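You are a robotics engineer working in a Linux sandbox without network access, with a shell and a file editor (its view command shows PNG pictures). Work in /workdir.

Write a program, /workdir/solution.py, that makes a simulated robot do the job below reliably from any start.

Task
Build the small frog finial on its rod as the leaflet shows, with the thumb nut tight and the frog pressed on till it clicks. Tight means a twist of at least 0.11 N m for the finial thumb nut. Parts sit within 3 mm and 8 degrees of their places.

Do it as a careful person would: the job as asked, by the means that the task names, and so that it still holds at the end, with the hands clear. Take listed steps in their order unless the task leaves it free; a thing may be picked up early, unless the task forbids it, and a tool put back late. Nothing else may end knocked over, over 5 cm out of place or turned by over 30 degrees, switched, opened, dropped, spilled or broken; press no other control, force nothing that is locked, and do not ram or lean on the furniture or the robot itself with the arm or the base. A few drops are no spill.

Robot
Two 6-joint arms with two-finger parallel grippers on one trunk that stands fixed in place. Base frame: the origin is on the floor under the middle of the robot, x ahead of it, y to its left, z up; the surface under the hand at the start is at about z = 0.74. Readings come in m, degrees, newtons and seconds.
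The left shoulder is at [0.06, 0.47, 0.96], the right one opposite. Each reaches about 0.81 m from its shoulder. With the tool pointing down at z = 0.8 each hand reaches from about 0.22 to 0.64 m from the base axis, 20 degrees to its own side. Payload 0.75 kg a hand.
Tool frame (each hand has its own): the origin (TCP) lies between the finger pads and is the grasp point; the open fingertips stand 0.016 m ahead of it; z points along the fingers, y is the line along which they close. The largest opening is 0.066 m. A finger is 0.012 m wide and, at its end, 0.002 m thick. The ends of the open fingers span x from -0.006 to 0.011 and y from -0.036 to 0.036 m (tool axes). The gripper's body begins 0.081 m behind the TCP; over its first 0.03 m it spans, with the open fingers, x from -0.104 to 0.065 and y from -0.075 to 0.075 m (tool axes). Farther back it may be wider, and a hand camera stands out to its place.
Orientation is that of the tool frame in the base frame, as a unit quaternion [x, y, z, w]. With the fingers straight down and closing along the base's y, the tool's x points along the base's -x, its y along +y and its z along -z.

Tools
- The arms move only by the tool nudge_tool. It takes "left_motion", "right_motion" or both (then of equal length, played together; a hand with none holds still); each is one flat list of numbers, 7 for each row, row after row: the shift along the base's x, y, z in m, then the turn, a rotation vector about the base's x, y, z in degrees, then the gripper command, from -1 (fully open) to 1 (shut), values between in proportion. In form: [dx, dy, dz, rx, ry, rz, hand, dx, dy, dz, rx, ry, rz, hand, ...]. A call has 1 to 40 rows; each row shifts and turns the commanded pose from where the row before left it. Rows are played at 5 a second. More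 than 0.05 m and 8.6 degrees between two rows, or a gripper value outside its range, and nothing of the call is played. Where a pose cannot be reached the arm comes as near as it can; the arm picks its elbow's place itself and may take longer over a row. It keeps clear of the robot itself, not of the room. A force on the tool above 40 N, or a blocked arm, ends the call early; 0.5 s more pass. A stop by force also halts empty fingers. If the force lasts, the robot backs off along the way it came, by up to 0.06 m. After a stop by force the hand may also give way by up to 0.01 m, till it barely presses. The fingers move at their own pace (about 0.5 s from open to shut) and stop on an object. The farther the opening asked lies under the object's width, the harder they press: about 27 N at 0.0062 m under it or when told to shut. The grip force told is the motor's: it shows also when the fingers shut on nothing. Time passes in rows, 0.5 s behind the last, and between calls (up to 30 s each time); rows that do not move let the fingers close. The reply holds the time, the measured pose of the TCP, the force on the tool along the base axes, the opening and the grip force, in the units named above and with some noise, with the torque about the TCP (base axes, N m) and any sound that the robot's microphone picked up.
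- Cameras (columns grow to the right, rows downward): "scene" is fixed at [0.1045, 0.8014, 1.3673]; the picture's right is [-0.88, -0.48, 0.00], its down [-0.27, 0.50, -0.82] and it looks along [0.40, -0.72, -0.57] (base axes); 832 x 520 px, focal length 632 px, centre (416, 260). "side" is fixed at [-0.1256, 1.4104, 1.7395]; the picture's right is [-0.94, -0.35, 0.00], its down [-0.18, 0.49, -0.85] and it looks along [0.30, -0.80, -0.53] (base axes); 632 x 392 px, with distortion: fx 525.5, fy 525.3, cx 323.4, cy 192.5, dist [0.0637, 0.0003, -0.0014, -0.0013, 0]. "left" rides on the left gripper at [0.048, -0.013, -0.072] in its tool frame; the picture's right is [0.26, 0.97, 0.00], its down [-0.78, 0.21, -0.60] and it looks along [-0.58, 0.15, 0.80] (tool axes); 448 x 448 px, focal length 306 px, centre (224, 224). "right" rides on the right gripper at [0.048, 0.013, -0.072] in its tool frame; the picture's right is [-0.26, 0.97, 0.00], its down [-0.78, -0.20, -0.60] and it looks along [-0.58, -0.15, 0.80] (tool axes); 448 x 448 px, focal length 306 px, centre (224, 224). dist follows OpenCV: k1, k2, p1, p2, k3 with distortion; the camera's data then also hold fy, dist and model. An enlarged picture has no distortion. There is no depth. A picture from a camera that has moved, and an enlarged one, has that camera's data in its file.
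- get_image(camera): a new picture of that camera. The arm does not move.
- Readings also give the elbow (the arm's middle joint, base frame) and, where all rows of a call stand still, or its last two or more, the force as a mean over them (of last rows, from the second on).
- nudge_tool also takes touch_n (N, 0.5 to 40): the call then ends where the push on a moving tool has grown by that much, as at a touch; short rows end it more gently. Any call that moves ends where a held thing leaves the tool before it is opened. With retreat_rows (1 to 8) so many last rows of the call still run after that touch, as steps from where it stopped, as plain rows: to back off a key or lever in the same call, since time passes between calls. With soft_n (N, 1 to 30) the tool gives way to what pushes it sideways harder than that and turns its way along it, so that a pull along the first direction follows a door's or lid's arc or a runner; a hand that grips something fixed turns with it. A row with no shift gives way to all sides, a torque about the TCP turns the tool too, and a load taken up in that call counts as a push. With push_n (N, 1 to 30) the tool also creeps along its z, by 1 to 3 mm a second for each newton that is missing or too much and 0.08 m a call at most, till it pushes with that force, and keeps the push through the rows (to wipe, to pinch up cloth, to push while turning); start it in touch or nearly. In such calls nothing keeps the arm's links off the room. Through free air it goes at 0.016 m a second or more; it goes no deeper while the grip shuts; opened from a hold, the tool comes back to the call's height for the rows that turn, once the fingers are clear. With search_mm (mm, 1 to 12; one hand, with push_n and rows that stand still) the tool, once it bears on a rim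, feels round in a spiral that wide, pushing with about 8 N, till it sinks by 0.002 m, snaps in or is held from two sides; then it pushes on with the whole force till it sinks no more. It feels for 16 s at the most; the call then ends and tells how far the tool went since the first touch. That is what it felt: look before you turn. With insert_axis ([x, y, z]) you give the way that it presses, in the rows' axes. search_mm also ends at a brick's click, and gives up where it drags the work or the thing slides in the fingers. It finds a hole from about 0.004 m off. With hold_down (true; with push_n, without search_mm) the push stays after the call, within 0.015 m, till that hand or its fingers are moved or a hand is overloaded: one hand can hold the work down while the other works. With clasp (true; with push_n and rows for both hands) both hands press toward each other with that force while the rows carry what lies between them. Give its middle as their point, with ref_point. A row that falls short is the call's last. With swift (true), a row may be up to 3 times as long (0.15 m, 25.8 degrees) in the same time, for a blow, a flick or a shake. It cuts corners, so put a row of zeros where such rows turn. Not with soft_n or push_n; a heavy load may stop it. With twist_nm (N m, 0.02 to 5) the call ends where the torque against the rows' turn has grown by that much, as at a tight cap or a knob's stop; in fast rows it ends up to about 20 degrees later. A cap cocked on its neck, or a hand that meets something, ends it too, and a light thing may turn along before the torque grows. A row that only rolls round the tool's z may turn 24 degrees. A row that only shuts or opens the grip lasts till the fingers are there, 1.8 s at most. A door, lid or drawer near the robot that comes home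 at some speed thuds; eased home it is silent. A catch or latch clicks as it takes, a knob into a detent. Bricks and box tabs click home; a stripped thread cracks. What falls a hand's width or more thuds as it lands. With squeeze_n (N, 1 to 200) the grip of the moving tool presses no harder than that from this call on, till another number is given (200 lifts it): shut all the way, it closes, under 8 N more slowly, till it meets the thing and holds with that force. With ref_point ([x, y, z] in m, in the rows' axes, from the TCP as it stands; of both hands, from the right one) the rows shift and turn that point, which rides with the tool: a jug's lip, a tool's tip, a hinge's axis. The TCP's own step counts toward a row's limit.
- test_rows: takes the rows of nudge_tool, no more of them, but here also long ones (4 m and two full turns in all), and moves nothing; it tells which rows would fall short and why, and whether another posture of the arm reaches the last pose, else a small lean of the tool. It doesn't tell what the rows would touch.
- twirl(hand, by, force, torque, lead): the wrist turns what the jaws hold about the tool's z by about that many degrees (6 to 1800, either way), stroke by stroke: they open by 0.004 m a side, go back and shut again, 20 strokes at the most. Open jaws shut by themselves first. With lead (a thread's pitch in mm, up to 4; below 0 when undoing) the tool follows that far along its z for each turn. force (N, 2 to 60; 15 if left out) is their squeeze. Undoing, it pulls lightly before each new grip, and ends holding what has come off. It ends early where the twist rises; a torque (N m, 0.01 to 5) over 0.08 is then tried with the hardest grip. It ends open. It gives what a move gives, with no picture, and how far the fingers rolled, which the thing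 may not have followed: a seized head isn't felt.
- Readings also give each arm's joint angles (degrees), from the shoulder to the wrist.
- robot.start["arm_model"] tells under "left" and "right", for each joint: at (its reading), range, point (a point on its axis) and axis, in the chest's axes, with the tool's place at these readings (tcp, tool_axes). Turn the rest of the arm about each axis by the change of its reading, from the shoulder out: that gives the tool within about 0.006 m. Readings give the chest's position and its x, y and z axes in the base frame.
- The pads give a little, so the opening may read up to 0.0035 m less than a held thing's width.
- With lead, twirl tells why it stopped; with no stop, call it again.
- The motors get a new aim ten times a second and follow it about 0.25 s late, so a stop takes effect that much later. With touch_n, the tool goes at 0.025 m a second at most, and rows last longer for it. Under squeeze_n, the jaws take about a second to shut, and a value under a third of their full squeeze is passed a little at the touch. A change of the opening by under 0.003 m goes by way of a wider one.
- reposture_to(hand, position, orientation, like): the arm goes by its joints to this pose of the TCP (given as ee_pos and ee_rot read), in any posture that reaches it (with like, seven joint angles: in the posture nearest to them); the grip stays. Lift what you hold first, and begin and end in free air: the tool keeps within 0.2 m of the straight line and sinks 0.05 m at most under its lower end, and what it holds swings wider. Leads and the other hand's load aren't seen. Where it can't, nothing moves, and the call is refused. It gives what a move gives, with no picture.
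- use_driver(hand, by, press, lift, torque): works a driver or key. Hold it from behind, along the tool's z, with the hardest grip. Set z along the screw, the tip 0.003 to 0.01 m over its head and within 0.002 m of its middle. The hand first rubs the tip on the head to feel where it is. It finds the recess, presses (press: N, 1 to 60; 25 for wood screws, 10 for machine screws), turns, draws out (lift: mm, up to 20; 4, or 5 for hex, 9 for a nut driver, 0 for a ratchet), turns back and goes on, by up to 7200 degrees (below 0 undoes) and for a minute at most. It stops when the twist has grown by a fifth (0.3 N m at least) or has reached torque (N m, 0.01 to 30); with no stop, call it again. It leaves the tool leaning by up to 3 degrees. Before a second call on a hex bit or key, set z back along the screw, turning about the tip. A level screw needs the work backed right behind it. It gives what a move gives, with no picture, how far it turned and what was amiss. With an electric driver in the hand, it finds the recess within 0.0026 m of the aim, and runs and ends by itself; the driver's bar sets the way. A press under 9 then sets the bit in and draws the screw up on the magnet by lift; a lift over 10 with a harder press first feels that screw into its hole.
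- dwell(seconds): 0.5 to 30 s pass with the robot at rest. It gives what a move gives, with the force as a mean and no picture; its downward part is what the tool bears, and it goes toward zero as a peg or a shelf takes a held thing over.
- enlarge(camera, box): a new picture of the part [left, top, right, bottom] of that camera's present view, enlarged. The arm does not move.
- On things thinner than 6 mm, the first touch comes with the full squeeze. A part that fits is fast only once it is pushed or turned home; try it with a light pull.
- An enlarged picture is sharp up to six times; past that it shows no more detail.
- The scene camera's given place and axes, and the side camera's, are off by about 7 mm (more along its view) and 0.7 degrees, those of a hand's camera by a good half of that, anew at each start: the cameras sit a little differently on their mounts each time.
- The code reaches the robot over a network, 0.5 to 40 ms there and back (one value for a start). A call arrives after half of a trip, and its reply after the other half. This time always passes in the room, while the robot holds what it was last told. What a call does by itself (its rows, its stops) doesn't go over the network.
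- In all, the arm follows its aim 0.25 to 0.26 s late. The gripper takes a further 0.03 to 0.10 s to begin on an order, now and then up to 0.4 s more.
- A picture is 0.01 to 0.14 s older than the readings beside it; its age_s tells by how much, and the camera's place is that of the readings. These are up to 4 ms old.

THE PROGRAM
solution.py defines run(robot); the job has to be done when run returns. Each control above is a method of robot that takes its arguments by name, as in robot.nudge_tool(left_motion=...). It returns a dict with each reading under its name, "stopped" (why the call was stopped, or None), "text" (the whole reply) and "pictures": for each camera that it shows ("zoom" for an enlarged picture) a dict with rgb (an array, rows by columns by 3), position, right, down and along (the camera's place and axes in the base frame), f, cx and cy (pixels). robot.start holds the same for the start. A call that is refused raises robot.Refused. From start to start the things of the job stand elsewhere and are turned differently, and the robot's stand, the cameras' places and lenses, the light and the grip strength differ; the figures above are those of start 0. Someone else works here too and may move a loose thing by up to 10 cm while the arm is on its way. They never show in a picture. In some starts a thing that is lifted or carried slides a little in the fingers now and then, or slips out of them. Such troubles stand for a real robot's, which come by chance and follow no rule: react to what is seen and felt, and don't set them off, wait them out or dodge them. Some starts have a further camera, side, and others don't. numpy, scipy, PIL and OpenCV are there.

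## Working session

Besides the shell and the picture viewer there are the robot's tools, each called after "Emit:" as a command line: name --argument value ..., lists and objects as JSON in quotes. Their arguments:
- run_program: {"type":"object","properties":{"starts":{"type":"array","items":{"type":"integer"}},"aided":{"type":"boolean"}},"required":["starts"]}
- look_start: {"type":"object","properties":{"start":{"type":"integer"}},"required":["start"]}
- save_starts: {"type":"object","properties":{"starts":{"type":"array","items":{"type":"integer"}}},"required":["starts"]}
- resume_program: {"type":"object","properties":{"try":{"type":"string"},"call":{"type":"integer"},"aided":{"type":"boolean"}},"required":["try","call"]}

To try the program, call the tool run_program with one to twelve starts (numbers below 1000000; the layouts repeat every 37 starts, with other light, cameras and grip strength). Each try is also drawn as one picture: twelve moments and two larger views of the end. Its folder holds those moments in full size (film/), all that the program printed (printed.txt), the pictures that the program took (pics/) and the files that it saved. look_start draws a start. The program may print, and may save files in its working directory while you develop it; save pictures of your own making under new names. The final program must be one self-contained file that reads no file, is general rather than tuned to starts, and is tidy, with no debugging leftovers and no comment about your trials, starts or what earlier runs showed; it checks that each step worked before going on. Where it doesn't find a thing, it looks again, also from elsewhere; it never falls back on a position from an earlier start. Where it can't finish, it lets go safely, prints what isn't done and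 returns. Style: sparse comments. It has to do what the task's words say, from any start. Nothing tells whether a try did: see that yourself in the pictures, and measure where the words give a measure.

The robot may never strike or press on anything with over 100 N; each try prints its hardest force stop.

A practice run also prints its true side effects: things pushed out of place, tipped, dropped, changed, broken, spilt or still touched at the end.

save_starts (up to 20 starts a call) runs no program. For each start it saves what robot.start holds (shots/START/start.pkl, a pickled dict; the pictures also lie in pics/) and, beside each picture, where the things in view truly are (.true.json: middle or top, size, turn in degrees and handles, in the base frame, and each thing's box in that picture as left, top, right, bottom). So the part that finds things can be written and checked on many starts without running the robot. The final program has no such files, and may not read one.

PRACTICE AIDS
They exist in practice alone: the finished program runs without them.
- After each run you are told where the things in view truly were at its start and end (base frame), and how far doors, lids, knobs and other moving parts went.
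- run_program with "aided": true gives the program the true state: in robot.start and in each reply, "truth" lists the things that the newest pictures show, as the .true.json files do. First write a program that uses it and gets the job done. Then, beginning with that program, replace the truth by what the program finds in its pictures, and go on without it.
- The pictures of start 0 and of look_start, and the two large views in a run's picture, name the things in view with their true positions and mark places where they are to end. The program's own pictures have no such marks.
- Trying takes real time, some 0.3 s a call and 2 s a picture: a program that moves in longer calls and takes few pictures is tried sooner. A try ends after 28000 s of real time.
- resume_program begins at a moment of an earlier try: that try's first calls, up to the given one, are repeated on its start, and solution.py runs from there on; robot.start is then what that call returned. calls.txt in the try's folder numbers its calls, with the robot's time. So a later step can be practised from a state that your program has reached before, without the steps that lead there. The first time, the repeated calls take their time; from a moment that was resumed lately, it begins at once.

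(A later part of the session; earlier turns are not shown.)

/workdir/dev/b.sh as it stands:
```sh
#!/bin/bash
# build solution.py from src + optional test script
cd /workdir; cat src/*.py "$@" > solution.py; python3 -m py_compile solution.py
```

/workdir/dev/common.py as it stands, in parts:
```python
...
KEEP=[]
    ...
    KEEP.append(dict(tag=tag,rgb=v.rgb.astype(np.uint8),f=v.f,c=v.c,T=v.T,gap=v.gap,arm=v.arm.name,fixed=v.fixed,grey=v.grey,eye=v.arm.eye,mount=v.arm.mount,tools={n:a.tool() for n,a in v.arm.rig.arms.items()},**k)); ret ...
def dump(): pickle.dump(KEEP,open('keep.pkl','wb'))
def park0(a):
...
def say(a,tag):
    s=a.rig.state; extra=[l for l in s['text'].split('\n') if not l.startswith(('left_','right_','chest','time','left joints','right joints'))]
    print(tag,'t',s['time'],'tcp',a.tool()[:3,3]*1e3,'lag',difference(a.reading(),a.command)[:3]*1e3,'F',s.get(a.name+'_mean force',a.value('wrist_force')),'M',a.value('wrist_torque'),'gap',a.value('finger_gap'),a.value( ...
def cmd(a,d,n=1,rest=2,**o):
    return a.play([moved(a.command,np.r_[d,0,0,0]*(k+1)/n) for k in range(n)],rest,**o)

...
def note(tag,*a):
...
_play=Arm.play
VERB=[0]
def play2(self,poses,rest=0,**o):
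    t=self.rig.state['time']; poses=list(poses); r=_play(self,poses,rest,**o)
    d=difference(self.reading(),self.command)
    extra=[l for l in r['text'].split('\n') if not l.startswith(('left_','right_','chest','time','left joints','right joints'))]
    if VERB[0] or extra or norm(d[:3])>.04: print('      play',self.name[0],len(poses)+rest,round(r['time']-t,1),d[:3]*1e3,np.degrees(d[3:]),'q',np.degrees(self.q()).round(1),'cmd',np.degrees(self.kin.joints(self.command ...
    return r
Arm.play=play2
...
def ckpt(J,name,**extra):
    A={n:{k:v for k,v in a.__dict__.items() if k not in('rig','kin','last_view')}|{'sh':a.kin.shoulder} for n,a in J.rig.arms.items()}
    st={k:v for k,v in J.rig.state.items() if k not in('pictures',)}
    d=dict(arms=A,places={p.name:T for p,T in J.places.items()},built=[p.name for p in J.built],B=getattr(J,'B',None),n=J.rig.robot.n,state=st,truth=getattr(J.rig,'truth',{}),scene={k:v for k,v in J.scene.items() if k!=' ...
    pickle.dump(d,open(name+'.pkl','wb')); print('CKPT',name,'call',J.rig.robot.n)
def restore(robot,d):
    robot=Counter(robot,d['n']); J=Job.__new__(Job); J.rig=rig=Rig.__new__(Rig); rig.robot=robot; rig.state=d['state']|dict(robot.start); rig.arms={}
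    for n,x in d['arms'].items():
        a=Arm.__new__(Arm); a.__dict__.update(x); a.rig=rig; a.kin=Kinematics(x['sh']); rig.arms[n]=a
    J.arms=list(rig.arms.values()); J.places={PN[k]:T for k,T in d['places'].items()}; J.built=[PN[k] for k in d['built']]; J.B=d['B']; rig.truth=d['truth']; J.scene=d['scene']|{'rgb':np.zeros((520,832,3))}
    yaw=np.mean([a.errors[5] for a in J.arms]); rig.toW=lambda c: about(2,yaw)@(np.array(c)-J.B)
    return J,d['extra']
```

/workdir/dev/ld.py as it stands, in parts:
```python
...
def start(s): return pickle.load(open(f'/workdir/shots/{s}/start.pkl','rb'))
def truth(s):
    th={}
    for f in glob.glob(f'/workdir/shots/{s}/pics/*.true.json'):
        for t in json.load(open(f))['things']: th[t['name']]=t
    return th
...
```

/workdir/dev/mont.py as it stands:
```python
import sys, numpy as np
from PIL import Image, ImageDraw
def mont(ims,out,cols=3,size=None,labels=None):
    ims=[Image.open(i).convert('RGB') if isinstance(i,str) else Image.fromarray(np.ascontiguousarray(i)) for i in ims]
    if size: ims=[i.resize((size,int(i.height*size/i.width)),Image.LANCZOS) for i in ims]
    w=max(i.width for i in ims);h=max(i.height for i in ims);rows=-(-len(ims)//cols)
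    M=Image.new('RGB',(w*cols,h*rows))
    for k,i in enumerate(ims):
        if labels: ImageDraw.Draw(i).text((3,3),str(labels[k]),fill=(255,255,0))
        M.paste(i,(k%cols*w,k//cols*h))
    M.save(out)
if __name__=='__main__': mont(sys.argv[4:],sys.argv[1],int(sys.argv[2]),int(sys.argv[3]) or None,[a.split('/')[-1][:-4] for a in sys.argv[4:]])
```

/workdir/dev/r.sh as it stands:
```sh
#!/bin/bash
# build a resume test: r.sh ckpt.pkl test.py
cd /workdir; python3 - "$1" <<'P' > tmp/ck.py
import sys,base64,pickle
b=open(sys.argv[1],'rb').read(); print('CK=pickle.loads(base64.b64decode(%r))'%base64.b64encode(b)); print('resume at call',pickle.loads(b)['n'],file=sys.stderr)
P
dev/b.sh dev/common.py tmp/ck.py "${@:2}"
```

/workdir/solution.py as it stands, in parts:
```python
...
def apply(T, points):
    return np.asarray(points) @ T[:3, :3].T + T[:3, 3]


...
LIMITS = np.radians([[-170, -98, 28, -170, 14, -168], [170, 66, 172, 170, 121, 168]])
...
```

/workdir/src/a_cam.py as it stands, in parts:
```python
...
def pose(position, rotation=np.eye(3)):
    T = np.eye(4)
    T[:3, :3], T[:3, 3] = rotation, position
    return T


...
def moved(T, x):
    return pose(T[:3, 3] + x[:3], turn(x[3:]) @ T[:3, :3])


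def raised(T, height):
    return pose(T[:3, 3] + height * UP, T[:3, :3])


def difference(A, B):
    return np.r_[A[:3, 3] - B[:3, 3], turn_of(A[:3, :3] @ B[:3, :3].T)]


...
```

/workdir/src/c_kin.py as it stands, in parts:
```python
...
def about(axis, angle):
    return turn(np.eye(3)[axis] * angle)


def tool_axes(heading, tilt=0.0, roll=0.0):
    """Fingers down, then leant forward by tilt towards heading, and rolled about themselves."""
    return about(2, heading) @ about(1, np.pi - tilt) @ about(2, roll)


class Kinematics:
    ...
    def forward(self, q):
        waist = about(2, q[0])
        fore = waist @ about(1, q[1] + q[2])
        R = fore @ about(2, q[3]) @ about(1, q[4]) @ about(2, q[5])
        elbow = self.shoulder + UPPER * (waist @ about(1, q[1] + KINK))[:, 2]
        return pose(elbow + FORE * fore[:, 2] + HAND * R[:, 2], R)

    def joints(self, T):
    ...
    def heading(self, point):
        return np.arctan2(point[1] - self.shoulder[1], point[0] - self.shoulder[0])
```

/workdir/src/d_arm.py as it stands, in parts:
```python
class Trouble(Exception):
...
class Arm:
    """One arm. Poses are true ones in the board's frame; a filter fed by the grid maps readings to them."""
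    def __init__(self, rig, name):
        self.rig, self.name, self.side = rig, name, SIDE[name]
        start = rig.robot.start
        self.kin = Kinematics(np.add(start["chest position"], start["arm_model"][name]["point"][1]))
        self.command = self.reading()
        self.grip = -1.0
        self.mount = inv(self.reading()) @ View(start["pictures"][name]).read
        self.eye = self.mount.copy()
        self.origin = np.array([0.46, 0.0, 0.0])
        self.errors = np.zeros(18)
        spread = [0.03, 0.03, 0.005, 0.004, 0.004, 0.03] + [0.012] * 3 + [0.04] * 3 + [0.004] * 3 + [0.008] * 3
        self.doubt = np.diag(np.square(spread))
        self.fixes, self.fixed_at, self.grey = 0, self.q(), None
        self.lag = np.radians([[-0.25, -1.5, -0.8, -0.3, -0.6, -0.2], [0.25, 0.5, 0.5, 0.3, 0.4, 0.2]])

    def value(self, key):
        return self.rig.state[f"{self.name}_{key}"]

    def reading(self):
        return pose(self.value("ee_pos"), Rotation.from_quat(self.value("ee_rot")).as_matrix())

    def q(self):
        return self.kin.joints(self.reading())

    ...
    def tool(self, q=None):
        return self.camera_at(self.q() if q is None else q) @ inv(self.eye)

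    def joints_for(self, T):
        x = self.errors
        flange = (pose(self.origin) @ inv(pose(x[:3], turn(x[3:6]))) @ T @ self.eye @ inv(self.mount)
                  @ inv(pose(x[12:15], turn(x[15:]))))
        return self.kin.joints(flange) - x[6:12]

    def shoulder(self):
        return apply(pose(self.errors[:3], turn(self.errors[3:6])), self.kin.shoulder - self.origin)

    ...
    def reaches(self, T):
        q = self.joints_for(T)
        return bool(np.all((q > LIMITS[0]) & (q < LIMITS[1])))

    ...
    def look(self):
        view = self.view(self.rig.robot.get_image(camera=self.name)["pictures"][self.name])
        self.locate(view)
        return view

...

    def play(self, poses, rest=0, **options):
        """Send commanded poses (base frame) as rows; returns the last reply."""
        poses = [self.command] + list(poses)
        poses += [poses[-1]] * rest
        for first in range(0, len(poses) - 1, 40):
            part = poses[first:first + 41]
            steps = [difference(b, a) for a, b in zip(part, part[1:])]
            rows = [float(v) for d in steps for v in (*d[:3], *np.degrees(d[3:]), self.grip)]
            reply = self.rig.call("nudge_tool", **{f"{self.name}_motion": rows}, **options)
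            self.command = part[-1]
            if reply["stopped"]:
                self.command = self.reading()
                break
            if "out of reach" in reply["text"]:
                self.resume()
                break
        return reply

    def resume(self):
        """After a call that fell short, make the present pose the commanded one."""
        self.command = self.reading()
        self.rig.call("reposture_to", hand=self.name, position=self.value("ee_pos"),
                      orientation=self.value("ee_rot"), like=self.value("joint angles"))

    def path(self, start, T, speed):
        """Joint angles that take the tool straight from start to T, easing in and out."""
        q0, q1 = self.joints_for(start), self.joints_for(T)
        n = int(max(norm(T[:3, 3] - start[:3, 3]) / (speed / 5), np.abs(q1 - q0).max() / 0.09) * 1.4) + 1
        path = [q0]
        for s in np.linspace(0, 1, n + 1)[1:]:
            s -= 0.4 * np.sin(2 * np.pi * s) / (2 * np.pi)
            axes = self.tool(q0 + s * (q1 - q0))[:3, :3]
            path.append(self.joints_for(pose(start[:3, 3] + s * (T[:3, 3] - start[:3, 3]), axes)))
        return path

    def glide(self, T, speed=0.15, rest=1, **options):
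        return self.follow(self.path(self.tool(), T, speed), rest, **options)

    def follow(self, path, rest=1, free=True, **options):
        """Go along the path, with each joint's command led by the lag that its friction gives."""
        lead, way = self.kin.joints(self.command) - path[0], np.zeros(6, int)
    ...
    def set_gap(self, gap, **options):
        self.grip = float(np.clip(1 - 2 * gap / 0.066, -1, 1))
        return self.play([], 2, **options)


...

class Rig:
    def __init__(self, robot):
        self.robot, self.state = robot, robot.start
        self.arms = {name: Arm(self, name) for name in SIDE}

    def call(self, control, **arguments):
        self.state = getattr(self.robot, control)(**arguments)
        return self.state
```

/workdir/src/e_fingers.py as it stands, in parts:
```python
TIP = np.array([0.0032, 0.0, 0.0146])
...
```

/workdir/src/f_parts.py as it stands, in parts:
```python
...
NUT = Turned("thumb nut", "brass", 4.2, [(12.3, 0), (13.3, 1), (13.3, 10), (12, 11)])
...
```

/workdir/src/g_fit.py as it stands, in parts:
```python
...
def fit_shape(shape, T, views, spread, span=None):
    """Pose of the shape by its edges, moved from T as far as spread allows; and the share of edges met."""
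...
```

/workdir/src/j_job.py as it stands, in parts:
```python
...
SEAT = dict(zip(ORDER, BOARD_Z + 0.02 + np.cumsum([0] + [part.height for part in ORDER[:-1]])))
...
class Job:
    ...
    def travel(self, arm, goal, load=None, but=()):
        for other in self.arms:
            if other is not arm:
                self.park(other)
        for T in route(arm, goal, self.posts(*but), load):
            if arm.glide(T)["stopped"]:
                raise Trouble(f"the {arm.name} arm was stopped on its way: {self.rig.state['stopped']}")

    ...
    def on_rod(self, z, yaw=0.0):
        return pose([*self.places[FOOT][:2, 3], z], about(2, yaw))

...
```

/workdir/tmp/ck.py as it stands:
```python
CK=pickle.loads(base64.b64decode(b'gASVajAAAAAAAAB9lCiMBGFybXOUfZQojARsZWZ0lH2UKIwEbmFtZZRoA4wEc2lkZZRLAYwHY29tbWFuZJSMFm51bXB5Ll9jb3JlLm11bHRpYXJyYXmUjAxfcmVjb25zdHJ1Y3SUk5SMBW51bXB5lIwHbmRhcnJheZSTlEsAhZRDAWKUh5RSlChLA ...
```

```bash
cd /workdir; head -26 runs/019_start2/printed.txt | cut -c1-200
```

```text
nut [0 fix [ 0.2 -0.1  0.1]] 0.5425 [ 1.49  0.93  0.11  0.   -0.   -0.  ]
[ 0.33 -1.32 -0.82]
placed t 588.5 tcp [-103.55  -57.86  919.79] lag [ -1.5    0.46 -10.97] F [-2.0, -0.1, -2.2] M [0.08, -0.03, 0.0] gap 0.0364 0.1 None []
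shut t 589.6 tcp [-103.48  -57.78  920.04] lag [ -1.4    0.56 -10.67] F [0.29, 0.83, -1.83] M [-0.05, -0.03, -0.03] gap 0.0255 32.9 None []
([0.411, -0.088, 0.906], 83.0, [0.411, -0.088, 0.841], 177.0, 0)
0 q5 -111.56 lag [ 0.61 -2.52  2.37 -1.9  -2.62  2.55] tq -0.086 0.0253 [] [0.411, -0.088, 0.906] 81.0 [0.411, -0.088, 0.841] 177.0 0
1 q5 -105.59 lag [ 0.61 -2.38  2.11 -1.9  -2.27  2.58] tq -0.134 0.0253 [] [0.411, -0.088, 0.906] 76.0 [0.411, -0.088, 0.841] 176.0 0
2 q5 -99.73 lag [ 0.6  -2.31  1.99 -1.83 -2.1   2.72] tq -0.104 0.0253 [] [0.411, -0.088, 0.906] 70.0 [0.411, -0.088, 0.841] 176.0 0
3 q5 -93.66 lag [ 0.58 -2.25  1.88 -1.76 -1.92  2.65] tq -0.154 0.0253 [] [0.411, -0.088, 0.906] 65.0 [0.411, -0.088, 0.841] 176.0 0
4 q5 -87.83 lag [ 0.54 -2.22  1.86 -1.63 -1.92  2.81] tq -0.229 0.0254 [] [0.411, -0.088, 0.906] 60.0 [0.411, -0.088, 0.841] 176.0 0
5 q5 -82.05 lag [ 0.49 -2.13  1.62 -1.44 -1.63  3.04] tq -0.284 0.0254 [] [0.411, -0.088, 0.906] 56.0 [0.411, -0.088, 0.841] 176.0 0
6 q5 -75.91 lag [ 0.43 -2.04  1.47 -1.24 -1.44  2.9 ] tq -0.272 0.0254 [] [0.411, -0.087, 0.906] 52.0 [0.411, -0.087, 0.841] 176.0 0
7 q5 -69.33 lag [ 0.4  -1.91  1.27 -1.13 -1.26  2.32] tq -0.221 0.0254 [] [0.411, -0.087, 0.906] 49.0 [0.411, -0.087, 0.841] 174.0 0
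8 q5 -62.98 lag [ 0.42 -1.58  0.77 -1.05 -0.78  1.97] tq -0.073 0.0254 [] [0.411, -0.086, 0.906] 48.0 [0.411, -0.086, 0.841] 174.0 0
9 q5 -56.95 lag [ 0.27 -1.51  0.65 -0.79 -0.87  1.94] tq -0.11 0.0254 [] [0.41, -0.085, 0.906] 47.0 [0.41, -0.085, 0.841] 173.0 0
10 q5 -50.56 lag [ 0.11 -1.52  0.65 -0.9  -0.79  1.55] tq -0.083 0.0249 [] [0.409, -0.083, 0.906] 44.0 [0.409, -0.083, 0.841] 170.0 0
11 q5 -45.05 lag [-0.05 -1.39  0.38 -0.91 -0.46  2.04] tq -0.119 0.0249 [] [0.409, -0.081, 0.906] 41.0 [0.409, -0.081, 0.841] 167.0 0
12 q5 -38.66 lag [-0.09 -1.28  0.19 -0.78 -0.42  1.65] tq -0.052 0.0245 [] [0.409, -0.08, 0.906] 40.0 [0.409, -0.08, 0.841] 167.0 0
13 q5 -32.1 lag [-0.32 -1.3   0.24 -0.41 -0.4   1.09] tq -0.022 0.0237 [] [0.409, -0.079, 0.906] 38.0 [0.409, -0.079, 0.841] 165.0 0
14 q5 -26.56 lag [-0.31 -1.22  0.18 -0.41 -0.37  1.55] tq -0.062 0.023 [] [0.41, -0.079, 0.907] 38.0 [0.41, -0.079, 0.842] 165.0 1
15 q5 -20.02 lag [-0.4  -1.15  0.12 -0.3  -0.44  1.01] tq 0.007 0.022 [] [0.411, -0.078, 0.907] 37.0 [0.41, -0.078, 0.842] 164.0 1
16 q5 -14.38 lag [-0.48 -1.09  0.04  0.16 -0.48  1.36] tq -0.09 0.0216 [] [0.412, -0.079, 0.907] 32.0 [0.412, -0.079, 0.842] 159.0 1
17 q5 -8.1 lag [-0.66 -1.14  0.06 -0.15 -0.28  1.09] tq -0.001 0.0216 [] [0.412, -0.077, 0.907] 26.0 [0.411, -0.076, 0.842] 153.0 0
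18 q5 -1.61 lag [-0.61 -1.17  0.12  0.47 -0.34  0.6 ] tq 0.045 0.0216 [] [0.415, -0.079, 0.907] 20.0 [0.415, -0.079, 0.842] 147.0 1
      play r 5 1.6 [0. 0. 0.] [0. 0. 0.] q [47.7 32.9 67.9  0.  77.2  4.5] cmd [47.7 32.9 67.9  0.  77.2  4.5] ['stopped in row 5 (right hand): the held thing left the tool; the commanded pose is now 
19 q5 4.49 lag [0. 0. 0. 0. 0. 0.] tq 0.009 0.0 ['stopped in row 5 (right hand): the held thing left the tool; the commanded pose is now the measured one'] [0.42, -0.076, 0.908] 16.0 [0.418, -0.078, 0
```

```bash
cd /workdir; cat > tmp/t8.py <<'E'
def roll(a,deg,step=20,rest=1,**o):
    n=int(np.ceil(abs(deg)/step)); C=a.command
    return a.play([C@pose([0,0,0],about(2,np.radians(deg*(k+1)/n))) for k in range(n)],rest,**o)
def tq(a): return float(np.dot(a.value('wrist_torque'),a.reading()[:3,2]))
def tru(J,a):
    [J.rig.truth.update({t['name']:t}) for t in a.rig.robot.get_image(camera=a.name)['truth']]; t=J.rig.truth['finial thumb nut']; f=J.rig.truth['weighted finial foot']; return t['centre'],t['yaw'],f['yaw'],f['tilt'],J.rig.truth['neck collar']['yaw']
def run(robot):
  J,X=restore(robot,CK); a=J.rig.arms[X['arm']]; a.grip=1-2*.036/.066
  try:
    a.resume()
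    v=a.look(); T,s=fit_shape(NUT,J.on_rod(SEAT[NUT]),[v],[.004,.004,.0005,0,0,0],[.005,.005,0]); note('nut',v,NUT,T,s,difference(T,J.on_rod(SEAT[NUT]))*1e3)
    axes=tool_axes(a.heading(J.on_rod(0)[:3,3]),0,-1.0)
    G=pose(np.r_[T[:2,3],SEAT[NUT]+.0045]-axes@[0,0,TIP[2]],axes)
    a.glide(raised(G,.02),.05); a.glide(raised(G,.008),.05);a.glide(G,.03); print(difference(a.tool(),G)*1e3); say(a,'placed')
    a.set_gap(0,squeeze_n=200); cmd(a,[0,0,-.003]); say(a,'shut'); print(tru(J,a))
    for k in range(30):
        roll(a,5,5,0); x=[l for l in a.rig.state['text'].split('\n') if not l.startswith(('left_','right_','chest','time','left joints','right joints'))]
        out=[tq(a)]
        for j in range(3): a.play([],1); out.append(tq(a))
        print(k,'q5',np.degrees(a.q()[5]).round(1),a.tool()[:3,3]*1e3,'tq',np.array(out),a.value('wrist_force'),a.value('finger_gap'),x,*tru(J,a))
        if k in (5,):
            for j in range(4): roll(a,-3,5,0); print('   back',round(tq(a),3),*tru(J,a))
  finally: dump()
E
dev/r.sh runs/016_start2/snug.pkl tmp/t8.py; python3 - <<'E'
exec(open('dev/ld.py').read())
out=[]
for s in range(20):
    t=truth(s)['weighted finial foot']['centre']; out.append(min(np.hypot(t[0]-.06,t[1]-y) for y in(.47,-.47)))
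print(np.round(out,3)*1000)
E
```

```text
[648. 619. 515. 625. 549. 578. 555. 647. 660. 595. 434. 641. 655. 458. 618. 641. 571. 624. 614. 532.]resume at call 420
```

Emit:
resume_program --try "016_start2" --call 423 --aided true

```text
start 2: the program ran to its end; ended at 675 s after 166 calls; force stops 0; side effects: finial collar is still touched; finial nut is still touched; picture: runs/020_start2/film.png
truly, at the start (base frame, m): weighted finial foot middle [0.408, -0.09, 0.841], turned 176.0 degrees; plinth disc middle [0.469, -0.284, 0.755], turned -108.0 degrees; waisted spool middle [0.656, 0.126, 0.764], turned -136.0 degrees; bead ring middle [0.525, 0.238, 0.754], turned -98.0 degrees; flared cup middle [0.531, -0.041, 0.757], turned -100.0 degrees; finial ball middle [0.614, -0.051, 0.774], turned -145.0 degrees; neck collar middle [0.463, -0.2, 0.756], turned -87.0 degrees; lily pad middle [0.402, 0.066, 0.753], turned 13.0 degrees; finial thumb nut middle [0.527, -0.21, 0.754], turned 78.0 degrees; little frog middle [0.566, -0.318, 0.768], turned 125.0 degrees; finial project board middle [0.515, -0.032, 0.744], turned -90.0 degrees
truly, at the end (base frame, m): weighted finial foot middle [0.413, -0.085, 0.841], turned 173.0 degrees; plinth disc middle [0.413, -0.085, 0.775], turned -79.0 degrees; waisted spool middle [0.413, -0.085, 0.796], turned 179.0 degrees; bead ring middle [0.413, -0.084, 0.816], turned -115.0 degrees; flared cup middle [0.413, -0.084, 0.829], turned -100.0 degrees; finial ball middle [0.413, -0.085, 0.862], turned 170.0 degrees; neck collar middle [0.413, -0.085, 0.894], turned 98.0 degrees; lily pad middle [0.404, 0.067, 0.753], turned 13.0 degrees; finial thumb nut middle [0.413, -0.085, 0.906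], turned -17.0 degrees; little frog middle [0.567, -0.317, 0.768], turned 125.0 degrees; finial project board middle [0.516, -0.032, 0.744], turned -90.0 degrees; finial leaflet middle [0.819, -0.035, 0.873], turned -92.0 degrees
] 0.0255 [] [0.412, -0.086, 0.906] 52.0 175.0 0 117.0
12 q5 -7.9 [-105.14  -56.35  914.07] tq [-0.24 -0.14 -0.13 -0.09] [-4.3, -6.2, 9.2] 0.0255 [] [0.412, -0.086, 0.906] 47.0 175.0 0 116.0
13 q5 -2.7 [-105.23  -55.88  914.07] tq [-0.3  -0.14 -0.08 -0.05] [-5.2, -6.4, 7.9] 0.0257 [] [0.412, -0.086, 0.906] 42.0 175.0 0 115.0
14 q5 2.5 [-105.28  -55.09  914.3 ] tq [-0.25 -0.14 -0.09 -0.05] [-2.6, -2.1, 14.8] 0.0256 [] [0.412, -0.086, 0.906] 37.0 175.0 0 115.0
15 q5 7.3 [-105.36  -54.74  914.28] tq [-0.34 -0.13 -0.1  -0.09] [-2.6, -2.7, 12.9] 0.0256 [] [0.412, -0.085, 0.906] 32.0 175.0 0 114.0
16 q5 12.3 [-105.51  -54.38  914.27] tq [-0.27 -0.18 -0.09 -0.12] [-5.0, -5.5, 7.0] 0.0256 [] [0.412, -0.085, 0.906] 27.0 175.0 0 113.0
17 q5 17.4 [-105.44  -53.93  913.98] tq [-0.31 -0.2  -0.12 -0.14] [-6.0, -6.1, 7.0] 0.0256 [] [0.412, -0.085, 0.906] 22.0 175.0 0 111.0
18 q5 22.2 [-105.57  -53.4   913.97] tq [-0.34 -0.17 -0.09 -0.13] [-7.8, -7.0, 7.3] 0.0256 [] [0.412, -0.085, 0.906] 19.0 175.0 0 110.0
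19 q5 27.2 [-105.97  -53.26  913.97] tq [-0.26 -0.14 -0.11 -0.13] [-7.0, -5.9, 7.7] 0.0253 [] [0.412, -0.085, 0.906] 15.0 174.0 0 109.0
20 q5 32.4 [-106.46  -52.63  913.77] tq [-0.34 -0.18 -0.15 -0.11] [-2.8, -2.9, 12.2] 0.025 [] [0.412, -0.085, 0.906] 13.0 174.0 0 108.0
21 q5 37.5 [-106.45  -52.1   913.66] tq [-0.39 -0.21 -0.13 -0.13] [-2.5, -0.4, 14.9] 0.025 [] [0.412, -0.084, 0.906] 8.0 174.0 0 106.0
22 q5 42.4 [-106.44  -51.39  913.94] tq [-0.37 -0.21 -0.11 -0.12] [-4.5, -2.3, 8.3] 0.025 [] [0.412, -0.084, 0.906] 4.0 174.0 0 105.0
23 q5 46.9 [-106.22  -51.    913.94] tq [-0.36 -0.2  -0.13 -0.13] [-2.3, -1.2, 10.3] 0.025 [] [0.412, -0.084, 0.906] -1.0 174.0 0 104.0
24 q5 52.1 [-106.18  -50.7   913.93] tq [-0.41 -0.2  -0.14 -0.13] [-1.6, 1.2, 10.9] 0.025 [] [0.412, -0.084, 0.906] -6.0 174.0 0 102.0
25 q5 57.1 [-105.94  -50.32  913.82] tq [-0.39 -0.27 -0.18 -0.2 ] [-1.5, 1.7, 12.6] 0.025 [] [0.412, -0.084, 0.906] -10.0 174.0 0 101.0
26 q5 62.4 [-106.58  -49.67  913.83] tq [-0.13 -0.11 -0.11 -0.1 ] [-3.5, -1.4, 9.3] 0.0251 [] [0.412, -0.084, 0.906] -12.0 174.0 0 100.0
27 q5 67.0 [-107.14  -49.02  913.82] tq [-0.21 -0.13 -0.11 -0.13] [-3.5, -1.8, 7.3] 0.0247 [] [0.413, -0.084, 0.906] -13.0 174.0 0 100.0
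28 q5 72.3 [-107.47  -48.09  913.72] tq [-0.08 -0.1  -0.13 -0.09] [-4.4, -0.2, 7.1] 0.0244 [] [0.413, -0.084, 0.906] -13.0 173.0 0 100.0
29 q5 77.2 [-107.21  -47.66  913.72] tq [-0.41 -0.22 -0.16 -0.13] [-0.7, 4.5, 9.0] 0.0243 [] [0.413, -0.085, 0.906] -17.0 173.0 0 98.0
```

```bash
cd /workdir; head -26 runs/020_start2/printed.txt | cut -c1-200
```

```text
nut [0 fix [ 0.  -0.   0.2]] 0.5257 [ 1.61  0.96 -0.13  0.   -0.   -0.  ]
[ 0.79  0.62 -5.81 -5.49  6.15  4.48]
placed t 582.6 tcp [-102.97  -55.89  914.29] lag [ 0.06  0.09 -1.85] F [1.1, 1.7, 1.3] M [-0.08, 0.08, -0.01] gap 0.0364 0.1 None []
shut t 584.8 tcp [-103.87  -56.28  913.86] lag [-0.84 -0.31  0.75] F [-0.14, 0.96, 14.67] M [-0.35, 0.42, -0.03] gap 0.0258 33.4 None []
([0.411, -0.088, 0.906], 83.0, 177.0, 0, 139.0)
0 q5 -55.6 [-103.68  -56.57  914.06] tq [-0.19 -0.11 -0.05 -0.09] [-2.6, -1.4, 11.5] 0.0253 [] [0.411, -0.088, 0.906] 82.0 177.0 0 138.0
1 q5 -50.6 [-103.68  -56.75  914.09] tq [-0.3  -0.2  -0.14 -0.11] [-0.4, -1.4, 10.6] 0.0252 [] [0.412, -0.087, 0.906] 79.0 176.0 0 137.0
2 q5 -45.6 [-103.77  -56.81  913.91] tq [-0.42 -0.25 -0.16 -0.11] [-2.6, -3.3, 10.5] 0.0252 [] [0.412, -0.087, 0.906] 76.0 176.0 0 134.0
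3 q5 -40.7 [-103.85  -56.86  913.91] tq [-0.39 -0.21 -0.17 -0.1 ] [-2.5, -3.7, 9.5] 0.0252 [] [0.412, -0.087, 0.906] 72.0 176.0 0 132.0
4 q5 -36.1 [-103.84  -56.73  913.89] tq [-0.4  -0.23 -0.15 -0.1 ] [-0.3, -1.1, 14.1] 0.0253 [] [0.412, -0.087, 0.906] 68.0 176.0 0 129.0
5 q5 -30.9 [-104.01  -56.78  914.  ] tq [-0.34 -0.24 -0.18 -0.12] [-3.5, -4.7, 11.0] 0.0253 [] [0.412, -0.087, 0.906] 64.0 176.0 0 126.0
   back 0.11 [0.412, -0.087, 0.906] 64.0 176.0 0 126.0
   back 0.136 [0.412, -0.087, 0.906] 65.0 176.0 0 126.0
   back 0.171 [0.412, -0.087, 0.906] 68.0 176.0 0 126.0
   back 0.176 [0.412, -0.087, 0.906] 71.0 176.0 0 127.0
6 q5 -37.6 [-103.73  -56.48  914.07] tq [-0.28 -0.13 -0.1  -0.1 ] [-3.3, -3.4, 7.9] 0.0248 [] [0.412, -0.087, 0.906] 68.0 176.0 0 126.0
7 q5 -32.8 [-103.8   -56.34  914.07] tq [-0.32 -0.17 -0.15 -0.07] [-2.4, -3.4, 10.1] 0.0248 [] [0.412, -0.087, 0.906] 63.0 176.0 0 125.0
8 q5 -27.4 [-104.05  -56.37  914.09] tq [-0.38 -0.23 -0.16 -0.1 ] [0.6, -1.4, 12.8] 0.0253 [] [0.412, -0.087, 0.906] 60.0 176.0 0 123.0
9 q5 -22.9 [-104.18  -56.52  914.09] tq [-0.42 -0.24 -0.19 -0.12] [-3.2, -4.0, 9.7] 0.0254 [] [0.412, -0.086, 0.906] 57.0 176.0 0 121.0
10 q5 -18.1 [-104.31  -56.68  914.3 ] tq [-0.43 -0.3  -0.2  -0.16] [-1.4, -1.5, 14.0] 0.0253 [] [0.412, -0.086, 0.906] 54.0 175.0 0 119.0
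11 q5 -12.7 [-105.02  -56.7   914.1 ] tq [-0.36 -0.21 -0.13 -0.1 ] [-3.1, -5.0, 11.4] 0.0255 [] [0.412, -0.086, 0.906] 52.0 175.0 0 117.0
12 q5 -7.9 [-105.14  -56.35  914.07] tq [-0.24 -0.14 -0.13 -0.09] [-4.3, -6.2, 9.2] 0.0255 [] [0.412, -0.086, 0.906] 47.0 175.0 0 116.0
13 q5 -2.7 [-105.23  -55.88  914.07] tq [-0.3  -0.14 -0.08 -0.05] [-5.2, -6.4, 7.9] 0.0257 [] [0.412, -0.086, 0.906] 42.0 175.0 0 115.0
14 q5 2.5 [-105.28  -55.09  914.3 ] tq [-0.25 -0.14 -0.09 -0.05] [-2.6, -2.1, 14.8] 0.0256 [] [0.412, -0.086, 0.906] 37.0 175.0 0 115.0
15 q5 7.3 [-105.36  -54.74  914.28] tq [-0.34 -0.13 -0.1  -0.09] [-2.6, -2.7, 12.9] 0.0256 [] [0.412, -0.085, 0.906] 32.0 175.0 0 114.0
16 q5 12.3 [-105.51  -54.38  914.27] tq [-0.27 -0.18 -0.09 -0.12] [-5.0, -5.5, 7.0] 0.0256 [] [0.412, -0.085, 0.906] 27.0 175.0 0 113.0
```

```bash
cd /workdir; cat > tmp/t9.py <<'E'
def run(robot):
    rig=Rig(robot); a=rig.arms['right']; log=[]
    for P,tilt in (([.5,-.3,.93],0),([.6,-.12,.95],.35)):
        T=pose(P,tool_axes(a.kin.heading(P),tilt))
        a.play([moved(a.command,difference(T,a.command)*(k+1)/20) for k in range(20)],3)
        q0=a.kin.joints(T); print('pose',np.degrees(q0))
        for j in (0,1,2,3,4):
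            st=.1 if j in(0,3) else .25; out=[]
            for c in np.r_[1:11,9:-11:-1,-9:11,9:-1:-1]*st:
                q=q0.copy(); q[j]+=np.radians(c); a.play([a.kin.forward(q)],1)
                out.append(np.r_[c,np.degrees(a.q()-q0),np.array(a.value('joint angles'))-np.degrees(q0)])
            log.append((j,np.array(out)))
    pickle.dump(log,open('log.pkl','wb'))
E
dev/b.sh dev/common.py tmp/t9.py
```

```text
(no output)
```

Emit:
run_program --starts '[2]' --aided true

```text
start 2: the program crashed; ended at 6 s after 2 calls; force stops 0; side effects: none; picture: runs/021_start2/film.png
truly, at the start (base frame, m): weighted finial foot middle [0.408, -0.09, 0.841], turned 176.0 degrees; plinth disc middle [0.469, -0.284, 0.755], turned -108.0 degrees; waisted spool middle [0.656, 0.126, 0.764], turned -136.0 degrees; bead ring middle [0.525, 0.238, 0.754], turned -98.0 degrees; flared cup middle [0.531, -0.041, 0.757], turned -100.0 degrees; finial ball middle [0.614, -0.051, 0.774], turned -145.0 degrees; neck collar middle [0.463, -0.2, 0.756], turned -87.0 degrees; lily pad middle [0.402, 0.066, 0.753], turned 13.0 degrees; finial thumb nut middle [0.527, -0.21, 0.754], turned 78.0 degrees; little frog middle [0.566, -0.318, 0.768], turned 125.0 degrees; finial project board middle [0.515, -0.032, 0.744], turned -90.0 degrees
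truly, at the end (base frame, m): weighted finial foot middle [0.408, -0.09, 0.841], turned 176.0 degrees; plinth disc middle [0.469, -0.284, 0.755], turned -108.0 degrees; waisted spool middle [0.656, 0.126, 0.764], turned -136.0 degrees; bead ring middle [0.525, 0.238, 0.754], turned -98.0 degrees; flared cup middle [0.531, -0.041, 0.757], turned -100.0 degrees; finial ball middle [0.614, -0.051, 0.774], turned -145.0 degrees; neck collar middle [0.463, -0.2, 0.756], turned -87.0 degrees; lily pad middle [0.402, 0.066, 0.753], turned 13.0 degrees; finial thumb nut middle [0.527, -0.21, 0.754], turned 78.0 degrees; little frog middle [0.566, -0.318, 0.768], turned 125.0 degrees; finial project board middle [0.515, -0.032, 0.744], turned -90.0 degrees; finial leaflet middle [0.819, -0.035, 0.873], turned -92.0 degrees
pose [21.13 25.13 79.54 -0.   75.33 -0.  ]
Traceback (most recent call last):
  File "solution.py", line 1084, in run
    out.append(np.r_[c,np.degrees(a.q()-q0),np.array(a.value('joint angles'))-np.degrees(q0)])
                                            ~~~~~~~~~~~~~~~~~~~~~~~~~~~~~~~~~^~~~~~~~~~~~~~~
ValueError: operands could not be broadcast together with shapes (7,) (6,)
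```

```bash
cd /workdir; sed -i "s/,np.array(a.value('joint angles'))-np.degrees(q0)\]/,a.value('joint angles')]/" tmp/t9.py; dev/b.sh dev/common.py tmp/t9.py
```

```text
(no output)
```

Emit:
run_program --starts '[2]' --aided true

```text
start 2: the program ran to its end; ended at 563 s after 602 calls; force stops 0; side effects: none; picture: runs/022_start2/film.png
truly, at the start (base frame, m): weighted finial foot middle [0.408, -0.09, 0.841], turned 176.0 degrees; plinth disc middle [0.469, -0.284, 0.755], turned -108.0 degrees; waisted spool middle [0.656, 0.126, 0.764], turned -136.0 degrees; bead ring middle [0.525, 0.238, 0.754], turned -98.0 degrees; flared cup middle [0.531, -0.041, 0.757], turned -100.0 degrees; finial ball middle [0.614, -0.051, 0.774], turned -145.0 degrees; neck collar middle [0.463, -0.2, 0.756], turned -87.0 degrees; lily pad middle [0.402, 0.066, 0.753], turned 13.0 degrees; finial thumb nut middle [0.527, -0.21, 0.754], turned 78.0 degrees; little frog middle [0.566, -0.318, 0.768], turned 125.0 degrees; finial project board middle [0.515, -0.032, 0.744], turned -90.0 degrees
truly, at the end (base frame, m): weighted finial foot middle [0.408, -0.09, 0.841], turned 176.0 degrees; plinth disc middle [0.469, -0.284, 0.755], turned -108.0 degrees; waisted spool middle [0.656, 0.126, 0.764], turned -136.0 degrees; bead ring middle [0.525, 0.238, 0.754], turned -98.0 degrees; flared cup middle [0.531, -0.041, 0.757], turned -100.0 degrees; finial ball middle [0.614, -0.051, 0.774], turned -145.0 degrees; neck collar middle [0.463, -0.2, 0.756], turned -87.0 degrees; lily pad middle [0.402, 0.066, 0.753], turned 13.0 degrees; finial thumb nut middle [0.527, -0.21, 0.754], turned 78.0 degrees; little frog middle [0.566, -0.318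, 0.768], turned 125.0 degrees; finial project board middle [0.515, -0.032, 0.744], turned -90.0 degrees; finial leaflet middle [0.819, -0.035, 0.873], turned -92.0 degrees
pose [21.13 25.13 79.54 -0.   75.33 -0.  ]
pose [32.95 55.1  24.23  0.   80.62  0.  ]
```

```bash
cd /workdir; cat > tmp/pl.py <<'E'
exec(open('dev/ld.py').read())
L=pickle.load(open(glob.glob(f'runs/{sys.argv[1]}*/log.pkl')[0],'rb')); ims=[]
for j,o in L:
    im=np.full((320,320,3),255,np.uint8); k=140/np.abs(o[:,0]).max()
    cv2.line(im,(0,160),(320,160),(200,200,200)); cv2.line(im,(160,0),(160,320),(200,200,200)); cv2.line(im,(0,320),(320,0),(200,200,200))
    for i,col in enumerate([(255,0,0),(0,160,0),(0,0,255),(200,150,0),(200,0,200)]):
        p=np.c_[160+k*o[:,0],160-k*o[:,1+i]].astype(np.int32); cv2.polylines(im,[p],False,col,2 if i==j else 1,cv2.LINE_AA)
    ims.append(im)
mont(ims,'tmp/a.png',5,320,labels=[str(j) for j,o in L])
print(L[1][1][8:36]); 
E
python3 tmp/pl.py 022
```

```text
[[ 2.25 -0.24  1.51  0.38  0.57 -0.12 -0.47 20.9  26.6   0.   80.    0.6  75.1  -0.6 ]
 [ 2.5  -0.25  1.51  0.46  0.57 -0.21 -0.48 20.9  26.7   0.   80.    0.6  75.1  -0.6 ]
 [ 2.25 -0.22  1.56  0.48  0.59 -0.16 -0.46 20.9  26.8   0.   80.    0.6  75.1  -0.6 ]
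 [ 2.   -0.2   1.54  0.53  0.48 -0.18 -0.41 20.9  26.8   0.   80.    0.6  75.1  -0.6 ]
 [ 1.75 -0.21  1.57  0.48  0.5  -0.04 -0.42 20.9  26.8   0.   80.    0.6  75.2  -0.6 ]
 [ 1.5  -0.24  1.58  0.43  0.61 -0.02 -0.48 20.9  26.8   0.   80.    0.6  75.3  -0.6 ]
 [ 1.25 -0.21  1.51  0.39  0.57 -0.14 -0.45 20.9  26.8   0.   79.8   0.6  75.2  -0.6 ]
 [ 1.   -0.22  1.52  0.34  0.57 -0.1  -0.45 20.9  26.8   0.   79.8   0.6  75.3  -0.6 ]
 [ 0.75 -0.21  1.49  0.34  0.57 -0.06 -0.45 20.9  26.8   0.   79.7   0.6  75.4  -0.6 ]
 [ 0.5  -0.24  1.52  0.23  0.57  0.02 -0.47 20.9  26.7   0.   79.7   0.6  75.4  -0.6 ]
 [ 0.25 -0.24  1.52  0.17  0.57  0.08 -0.47 20.9  26.7   0.   79.7   0.6  75.4  -0.6 ]
 [ 0.   -0.26  1.34  0.24  0.53 -0.04 -0.48 20.9  26.6   0.   79.7   0.6  75.3  -0.6 ]
 [-0.25 -0.25  1.35  0.16  0.53  0.03 -0.47 20.9  26.6   0.   79.7   0.6  75.3  -0.6 ]
 [-0.5  -0.25  1.05  0.13  0.72  0.09 -0.51 20.9  26.3   0.   79.7   0.7  75.4  -0.6 ]
 [-0.75 -0.27  0.93  0.09  0.7   0.14 -0.53 20.9  26.1   0.   79.7   0.7  75.4  -0.6 ]
 [-1.   -0.22  0.69  0.07  0.56  0.31 -0.45 20.9  25.9   0.   79.7   0.6  75.5  -0.6 ]
 [-1.25 -0.26  0.62 -0.22  0.65  0.53 -0.5  20.9  25.8   0.   79.3   0.6  75.8  -0.6 ]
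 [-1.5  -0.25  0.29 -0.06  0.69  0.23 -0.5  20.9  25.6   0.   79.3   0.7  75.7  -0.6 ]
 [-1.75 -0.25 -0.1  -0.23  0.62  0.46 -0.48 20.9  25.1   0.   79.3   0.6  75.7  -0.6 ]
 [-2.   -0.26 -0.37 -0.19  0.56  0.34 -0.59 20.9  24.8   0.   79.3   0.6  75.7  -0.6 ]
 [-2.25 -0.23 -0.82 -0.07  0.71  0.18 -0.48 20.9  24.4   0.   79.4   0.8  75.5  -0.6 ]
 [-2.5  -0.27 -1.03 -0.01  0.67  0.12 -0.51 20.9  24.2   0.   79.4   0.7  75.5  -0.6 ]
 [-2.25 -0.27 -1.04 -0.03  0.67  0.13 -0.51 20.9  24.2   0.   79.5   0.7  75.5  -0.6 ]
 [-2.   -0.27 -1.05  0.06  0.67  0.05 -0.51 20.8  24.2   0.   79.6   0.7  75.4  -0.6 ]
 [-1.75 -0.27 -1.05  0.05  0.67  0.07 -0.51 20.8  24.2   0.   79.6   0.7  75.4  -0.6 ]
 [-1.5  -0.26 -1.11  0.13  0.67  0.05 -0.5  20.8  24.1   0.   79.6   0.7  75.4  -0.6 ]
 [-1.25 -0.26 -1.11  0.11  0.67  0.07 -0.5  20.8  24.1   0.   79.6   0.8  75.4  -0.6 ]
 [-1.   -0.25 -1.1   0.11  0.59  0.31 -0.47 20.8  24.1   0.   79.6   0.7  75.7  -0.6 ]]
```

View /workdir/tmp/a.png

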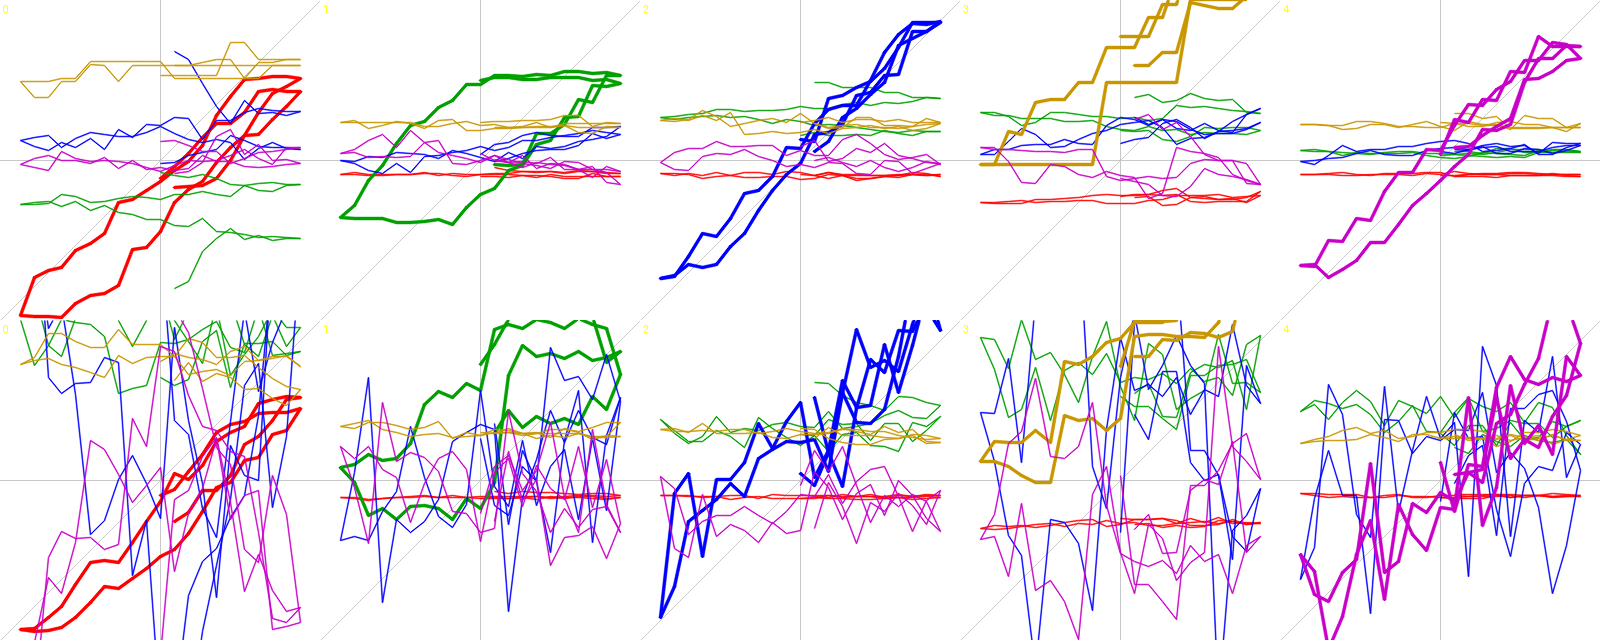

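```bash
cd /workdir
python3 - <<'E'
s=open('src/d_arm.py').read()
s=s.replace("""        self.lag = np.radians([[-0.25, -1.5, -0.8, -0.3, -0.6, -0.2], [0.25, 0.5, 0.5, 0.3, 0.4, 0.2]])
""","""        self.way, self.bias = np.zeros(6), np.zeros(6)
""")
old=s[s.index("    def play(self"):s.index("class Rig")]
new='''    def play(self, poses, rest=0, **options):
        """Send commanded poses (base frame) as rows; returns why they were cut short, or None."""
        poses = [self.command] + list(poses)
        poses += [poses[-1]] * rest
        for first in range(0, len(poses) - 1, 40):
            part = poses[first:first + 41]
            steps = [difference(b, a) for a, b in zip(part, part[1:])]
            rows = [float(v) for d in steps for v in (*d[:3], *np.degrees(d[3:]), self.grip)]
            reply = self.rig.call("nudge_tool", **{f"{self.name}_motion": rows}, **options)
            self.command = part[-1]
            if reply["stopped"] or "out of reach" in reply["text"]:
                self.command, self.way = self.reading(), np.zeros(6)
                self.rig.call("reposture_to", hand=self.name, position=self.value("ee_pos"),
                              orientation=self.value("ee_rot"), like=self.value("joint angles"))
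                return reply["stopped"] or "out of reach"
        return None

    def path(self, start, T, speed):
        """Joint angles that take the tool straight from start to T, easing in and out."""
        q0, q1 = self.joints_for(start), self.joints_for(T)
        n = int(max(norm(T[:3, 3] - start[:3, 3]) / (speed / 5), np.abs(q1 - q0).max() / 0.09) * 1.4) + 1
        path = [q0]
        for s in np.linspace(0, 1, n + 1)[1:]:
            s -= 0.4 * np.sin(2 * np.pi * s) / (2 * np.pi)
            axes = self.tool(q0 + s * (q1 - q0))[:3, :3]
            path.append(self.joints_for(pose(start[:3, 3] + s * (T[:3, 3] - start[:3, 3]), axes)))
        return path

    def follow(self, path, free=True):
        """Go along the path with each joint's command leading by its play; a free move also learns the sag."""
        anchor, poses = path[0], [self.command]
        for q in path[1:]:
            moving = np.abs(q - anchor) > STILL
            self.way = np.where(moving, np.sign(q - anchor), self.way)
            anchor = np.where(moving, q, anchor)
            goal = self.kin.forward(np.clip(q + self.bias + self.way * PLAY, *(LIMITS + [[-0.09], [0.05]])))
            step = difference(goal, poses[-1])
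            parts = int(max(norm(step[:3]) / 0.048, norm(step[3:]) / 0.145)) + 1
            poses += [moved(poses[-1], step * (k + 1) / parts) for k in range(parts)]
        stop = self.play(poses[1:], 1)
        if free and not stop:
            self.bias = np.clip(self.kin.joints(self.command) - self.q() - self.way * PLAY, -0.06, 0.06)
        return stop

    def glide(self, T, speed=0.15, free=True):
        return self.follow(self.path(self.tool(), T, speed), free)

    def edge(self, T, point, free=True):
        """Bring that point of the tool to where T has it, sparing the shoulder, whose play is the widest."""
        def miss(q):
            now = self.tool(q)
            return np.r_[apply(now, point) - apply(T, point), 0.01 * difference(now, T)[3:]]

        q, others = self.q(), np.eye(6)[[0, 2, 3, 4, 5]]
        for _ in range(3):
            J = np.array([(miss(q + 1e-5 * e) - miss(q)) / 1e-5 for e in others]).T
            q = q - np.linalg.lstsq(J, miss(q), rcond=None)[0] @ others
        if norm(difference(self.tool(q), T)[3:]) > 0.06 or q[2] < LIMITS[0, 2] - 0.06:
            return self.glide(T, 0.03, free)
        self.way[1] = 0
        return self.follow(np.linspace(self.q(), q, 3 + int(norm(miss(self.q())[:3]) / 0.004)), free)

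    def settle(self, T, point, across=0.0006, along=0.001, tries=6):
        """Edge on until that point of the tool is where T has it; returns what is left."""
        for attempt in range(tries + 1):
            miss = apply(self.tool(), point) - apply(T, point)
            if attempt == tries or (norm(miss[:2]) < across and abs(miss[2]) < along):
                return miss
            self.edge(T, point)

    def set_gap(self, gap, **options):
        self.grip = float(np.clip(1 - 2 * gap / 0.066, -1, 1))
        return self.play([], 2, **options)


PLAY = np.radians([0.17, 1.1, 0.15, 0.3, 0.25, 0.15])
STILL = np.radians([0.02, 0.1, 0.04, 0.15, 0.08, 0.5])


'''
s=s.replace(old,new); open('src/d_arm.py','w').write(s)
s=open('src/j_job.py').read()
s=s.replace('''            if arm.glide(T)["stopped"]:
                raise Trouble(f"the {arm.name} arm was stopped on its way: {self.rig.state['stopped']}")''','''            stop = arm.glide(T)
            if stop:
                raise Trouble(f"the {arm.name} arm was stopped on its way: {stop}")''')
open('src/j_job.py','w').write(s)
s=open('dev/common.py').read()
s=s.replace("t=self.rig.state['time']; poses=list(poses); r=_play(self,poses,rest,**o)","t=self.rig.state['time']; poses=list(poses); stop=_play(self,poses,rest,**o); r=self.rig.state; LOG.append((self.name,self.way.copy(),self.kin.joints(self.command),self.q(),self.value('joint angles'),len(poses),self.grip))")
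s=s.replace("if VERB[0] or extra or norm","if VERB[0] or stop or extra or norm").replace("round(1),extra)\n    return r","round(1),extra,stop)\n    return stop").replace("VERB=[0]","VERB=[0]; LOG=[]")
s=s.replace("def dump(): pickle.dump(KEEP,open('keep.pkl','wb'))","def dump(): pickle.dump(KEEP,open('keep.pkl','wb')); pickle.dump(LOG,open('log.pkl','wb'))")
s=s.replace("a=Arm.__new__(Arm); a.__dict__.update(x)","a=Arm.__new__(Arm); a.way=np.zeros(6); a.bias=np.zeros(6); a.__dict__.update(x)")
open('dev/common.py','w').write(s)
E
cat > tmp/t9.py <<'E'
def run(robot):
    rig=Rig(robot); rng=np.random.default_rng(0)
    for a in rig.arms.values():
        a.origin=np.zeros(3); p=a.shoulder()+[.27,0,.1]; a.glide(pose(p,tool_axes(0)))
    for a in rig.arms.values():
      for r,tilt,z in ((.45,0,.99),(.56,0,.99),(.62,.3,1.0),(.66,.5,1.0),(.35,0,.87)):
        h=-a.side*(.8 if r>.4 else 0); P=a.shoulder()*[1,1,0]+about(2,h)@[r,0,z]; T=pose(P,tool_axes(h,tilt)); out=[]
        if not a.reaches(raised(T,.02)): print('no',r); continue
        e=lambda T: difference(a.tool(),T)[:3]*1e3
        a.glide(raised(T,.02)); print(a.name,r,'glide',e(raised(T,.02)),end=' ')
        a.glide(raised(T,.006),.04); print('near',e(raised(T,.006)),end=' edges')
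        for k in range(4): a.edge(T,np.zeros(3)); print(e(T),end='')
        print(np.degrees(difference(a.tool(),T)[3:]),end=' ')
        a.glide(raised(T,-.015),.03,False); print('down',e(raised(T,-.015)))
      p=a.shoulder()+[.27,0,.1]; a.glide(pose(p,tool_axes(0)))
    dump()
E
dev/b.sh dev/common.py tmp/t9.py; echo 'np.set_printoptions(precision=1)' >> solution.py
```

```text
(no output)
```

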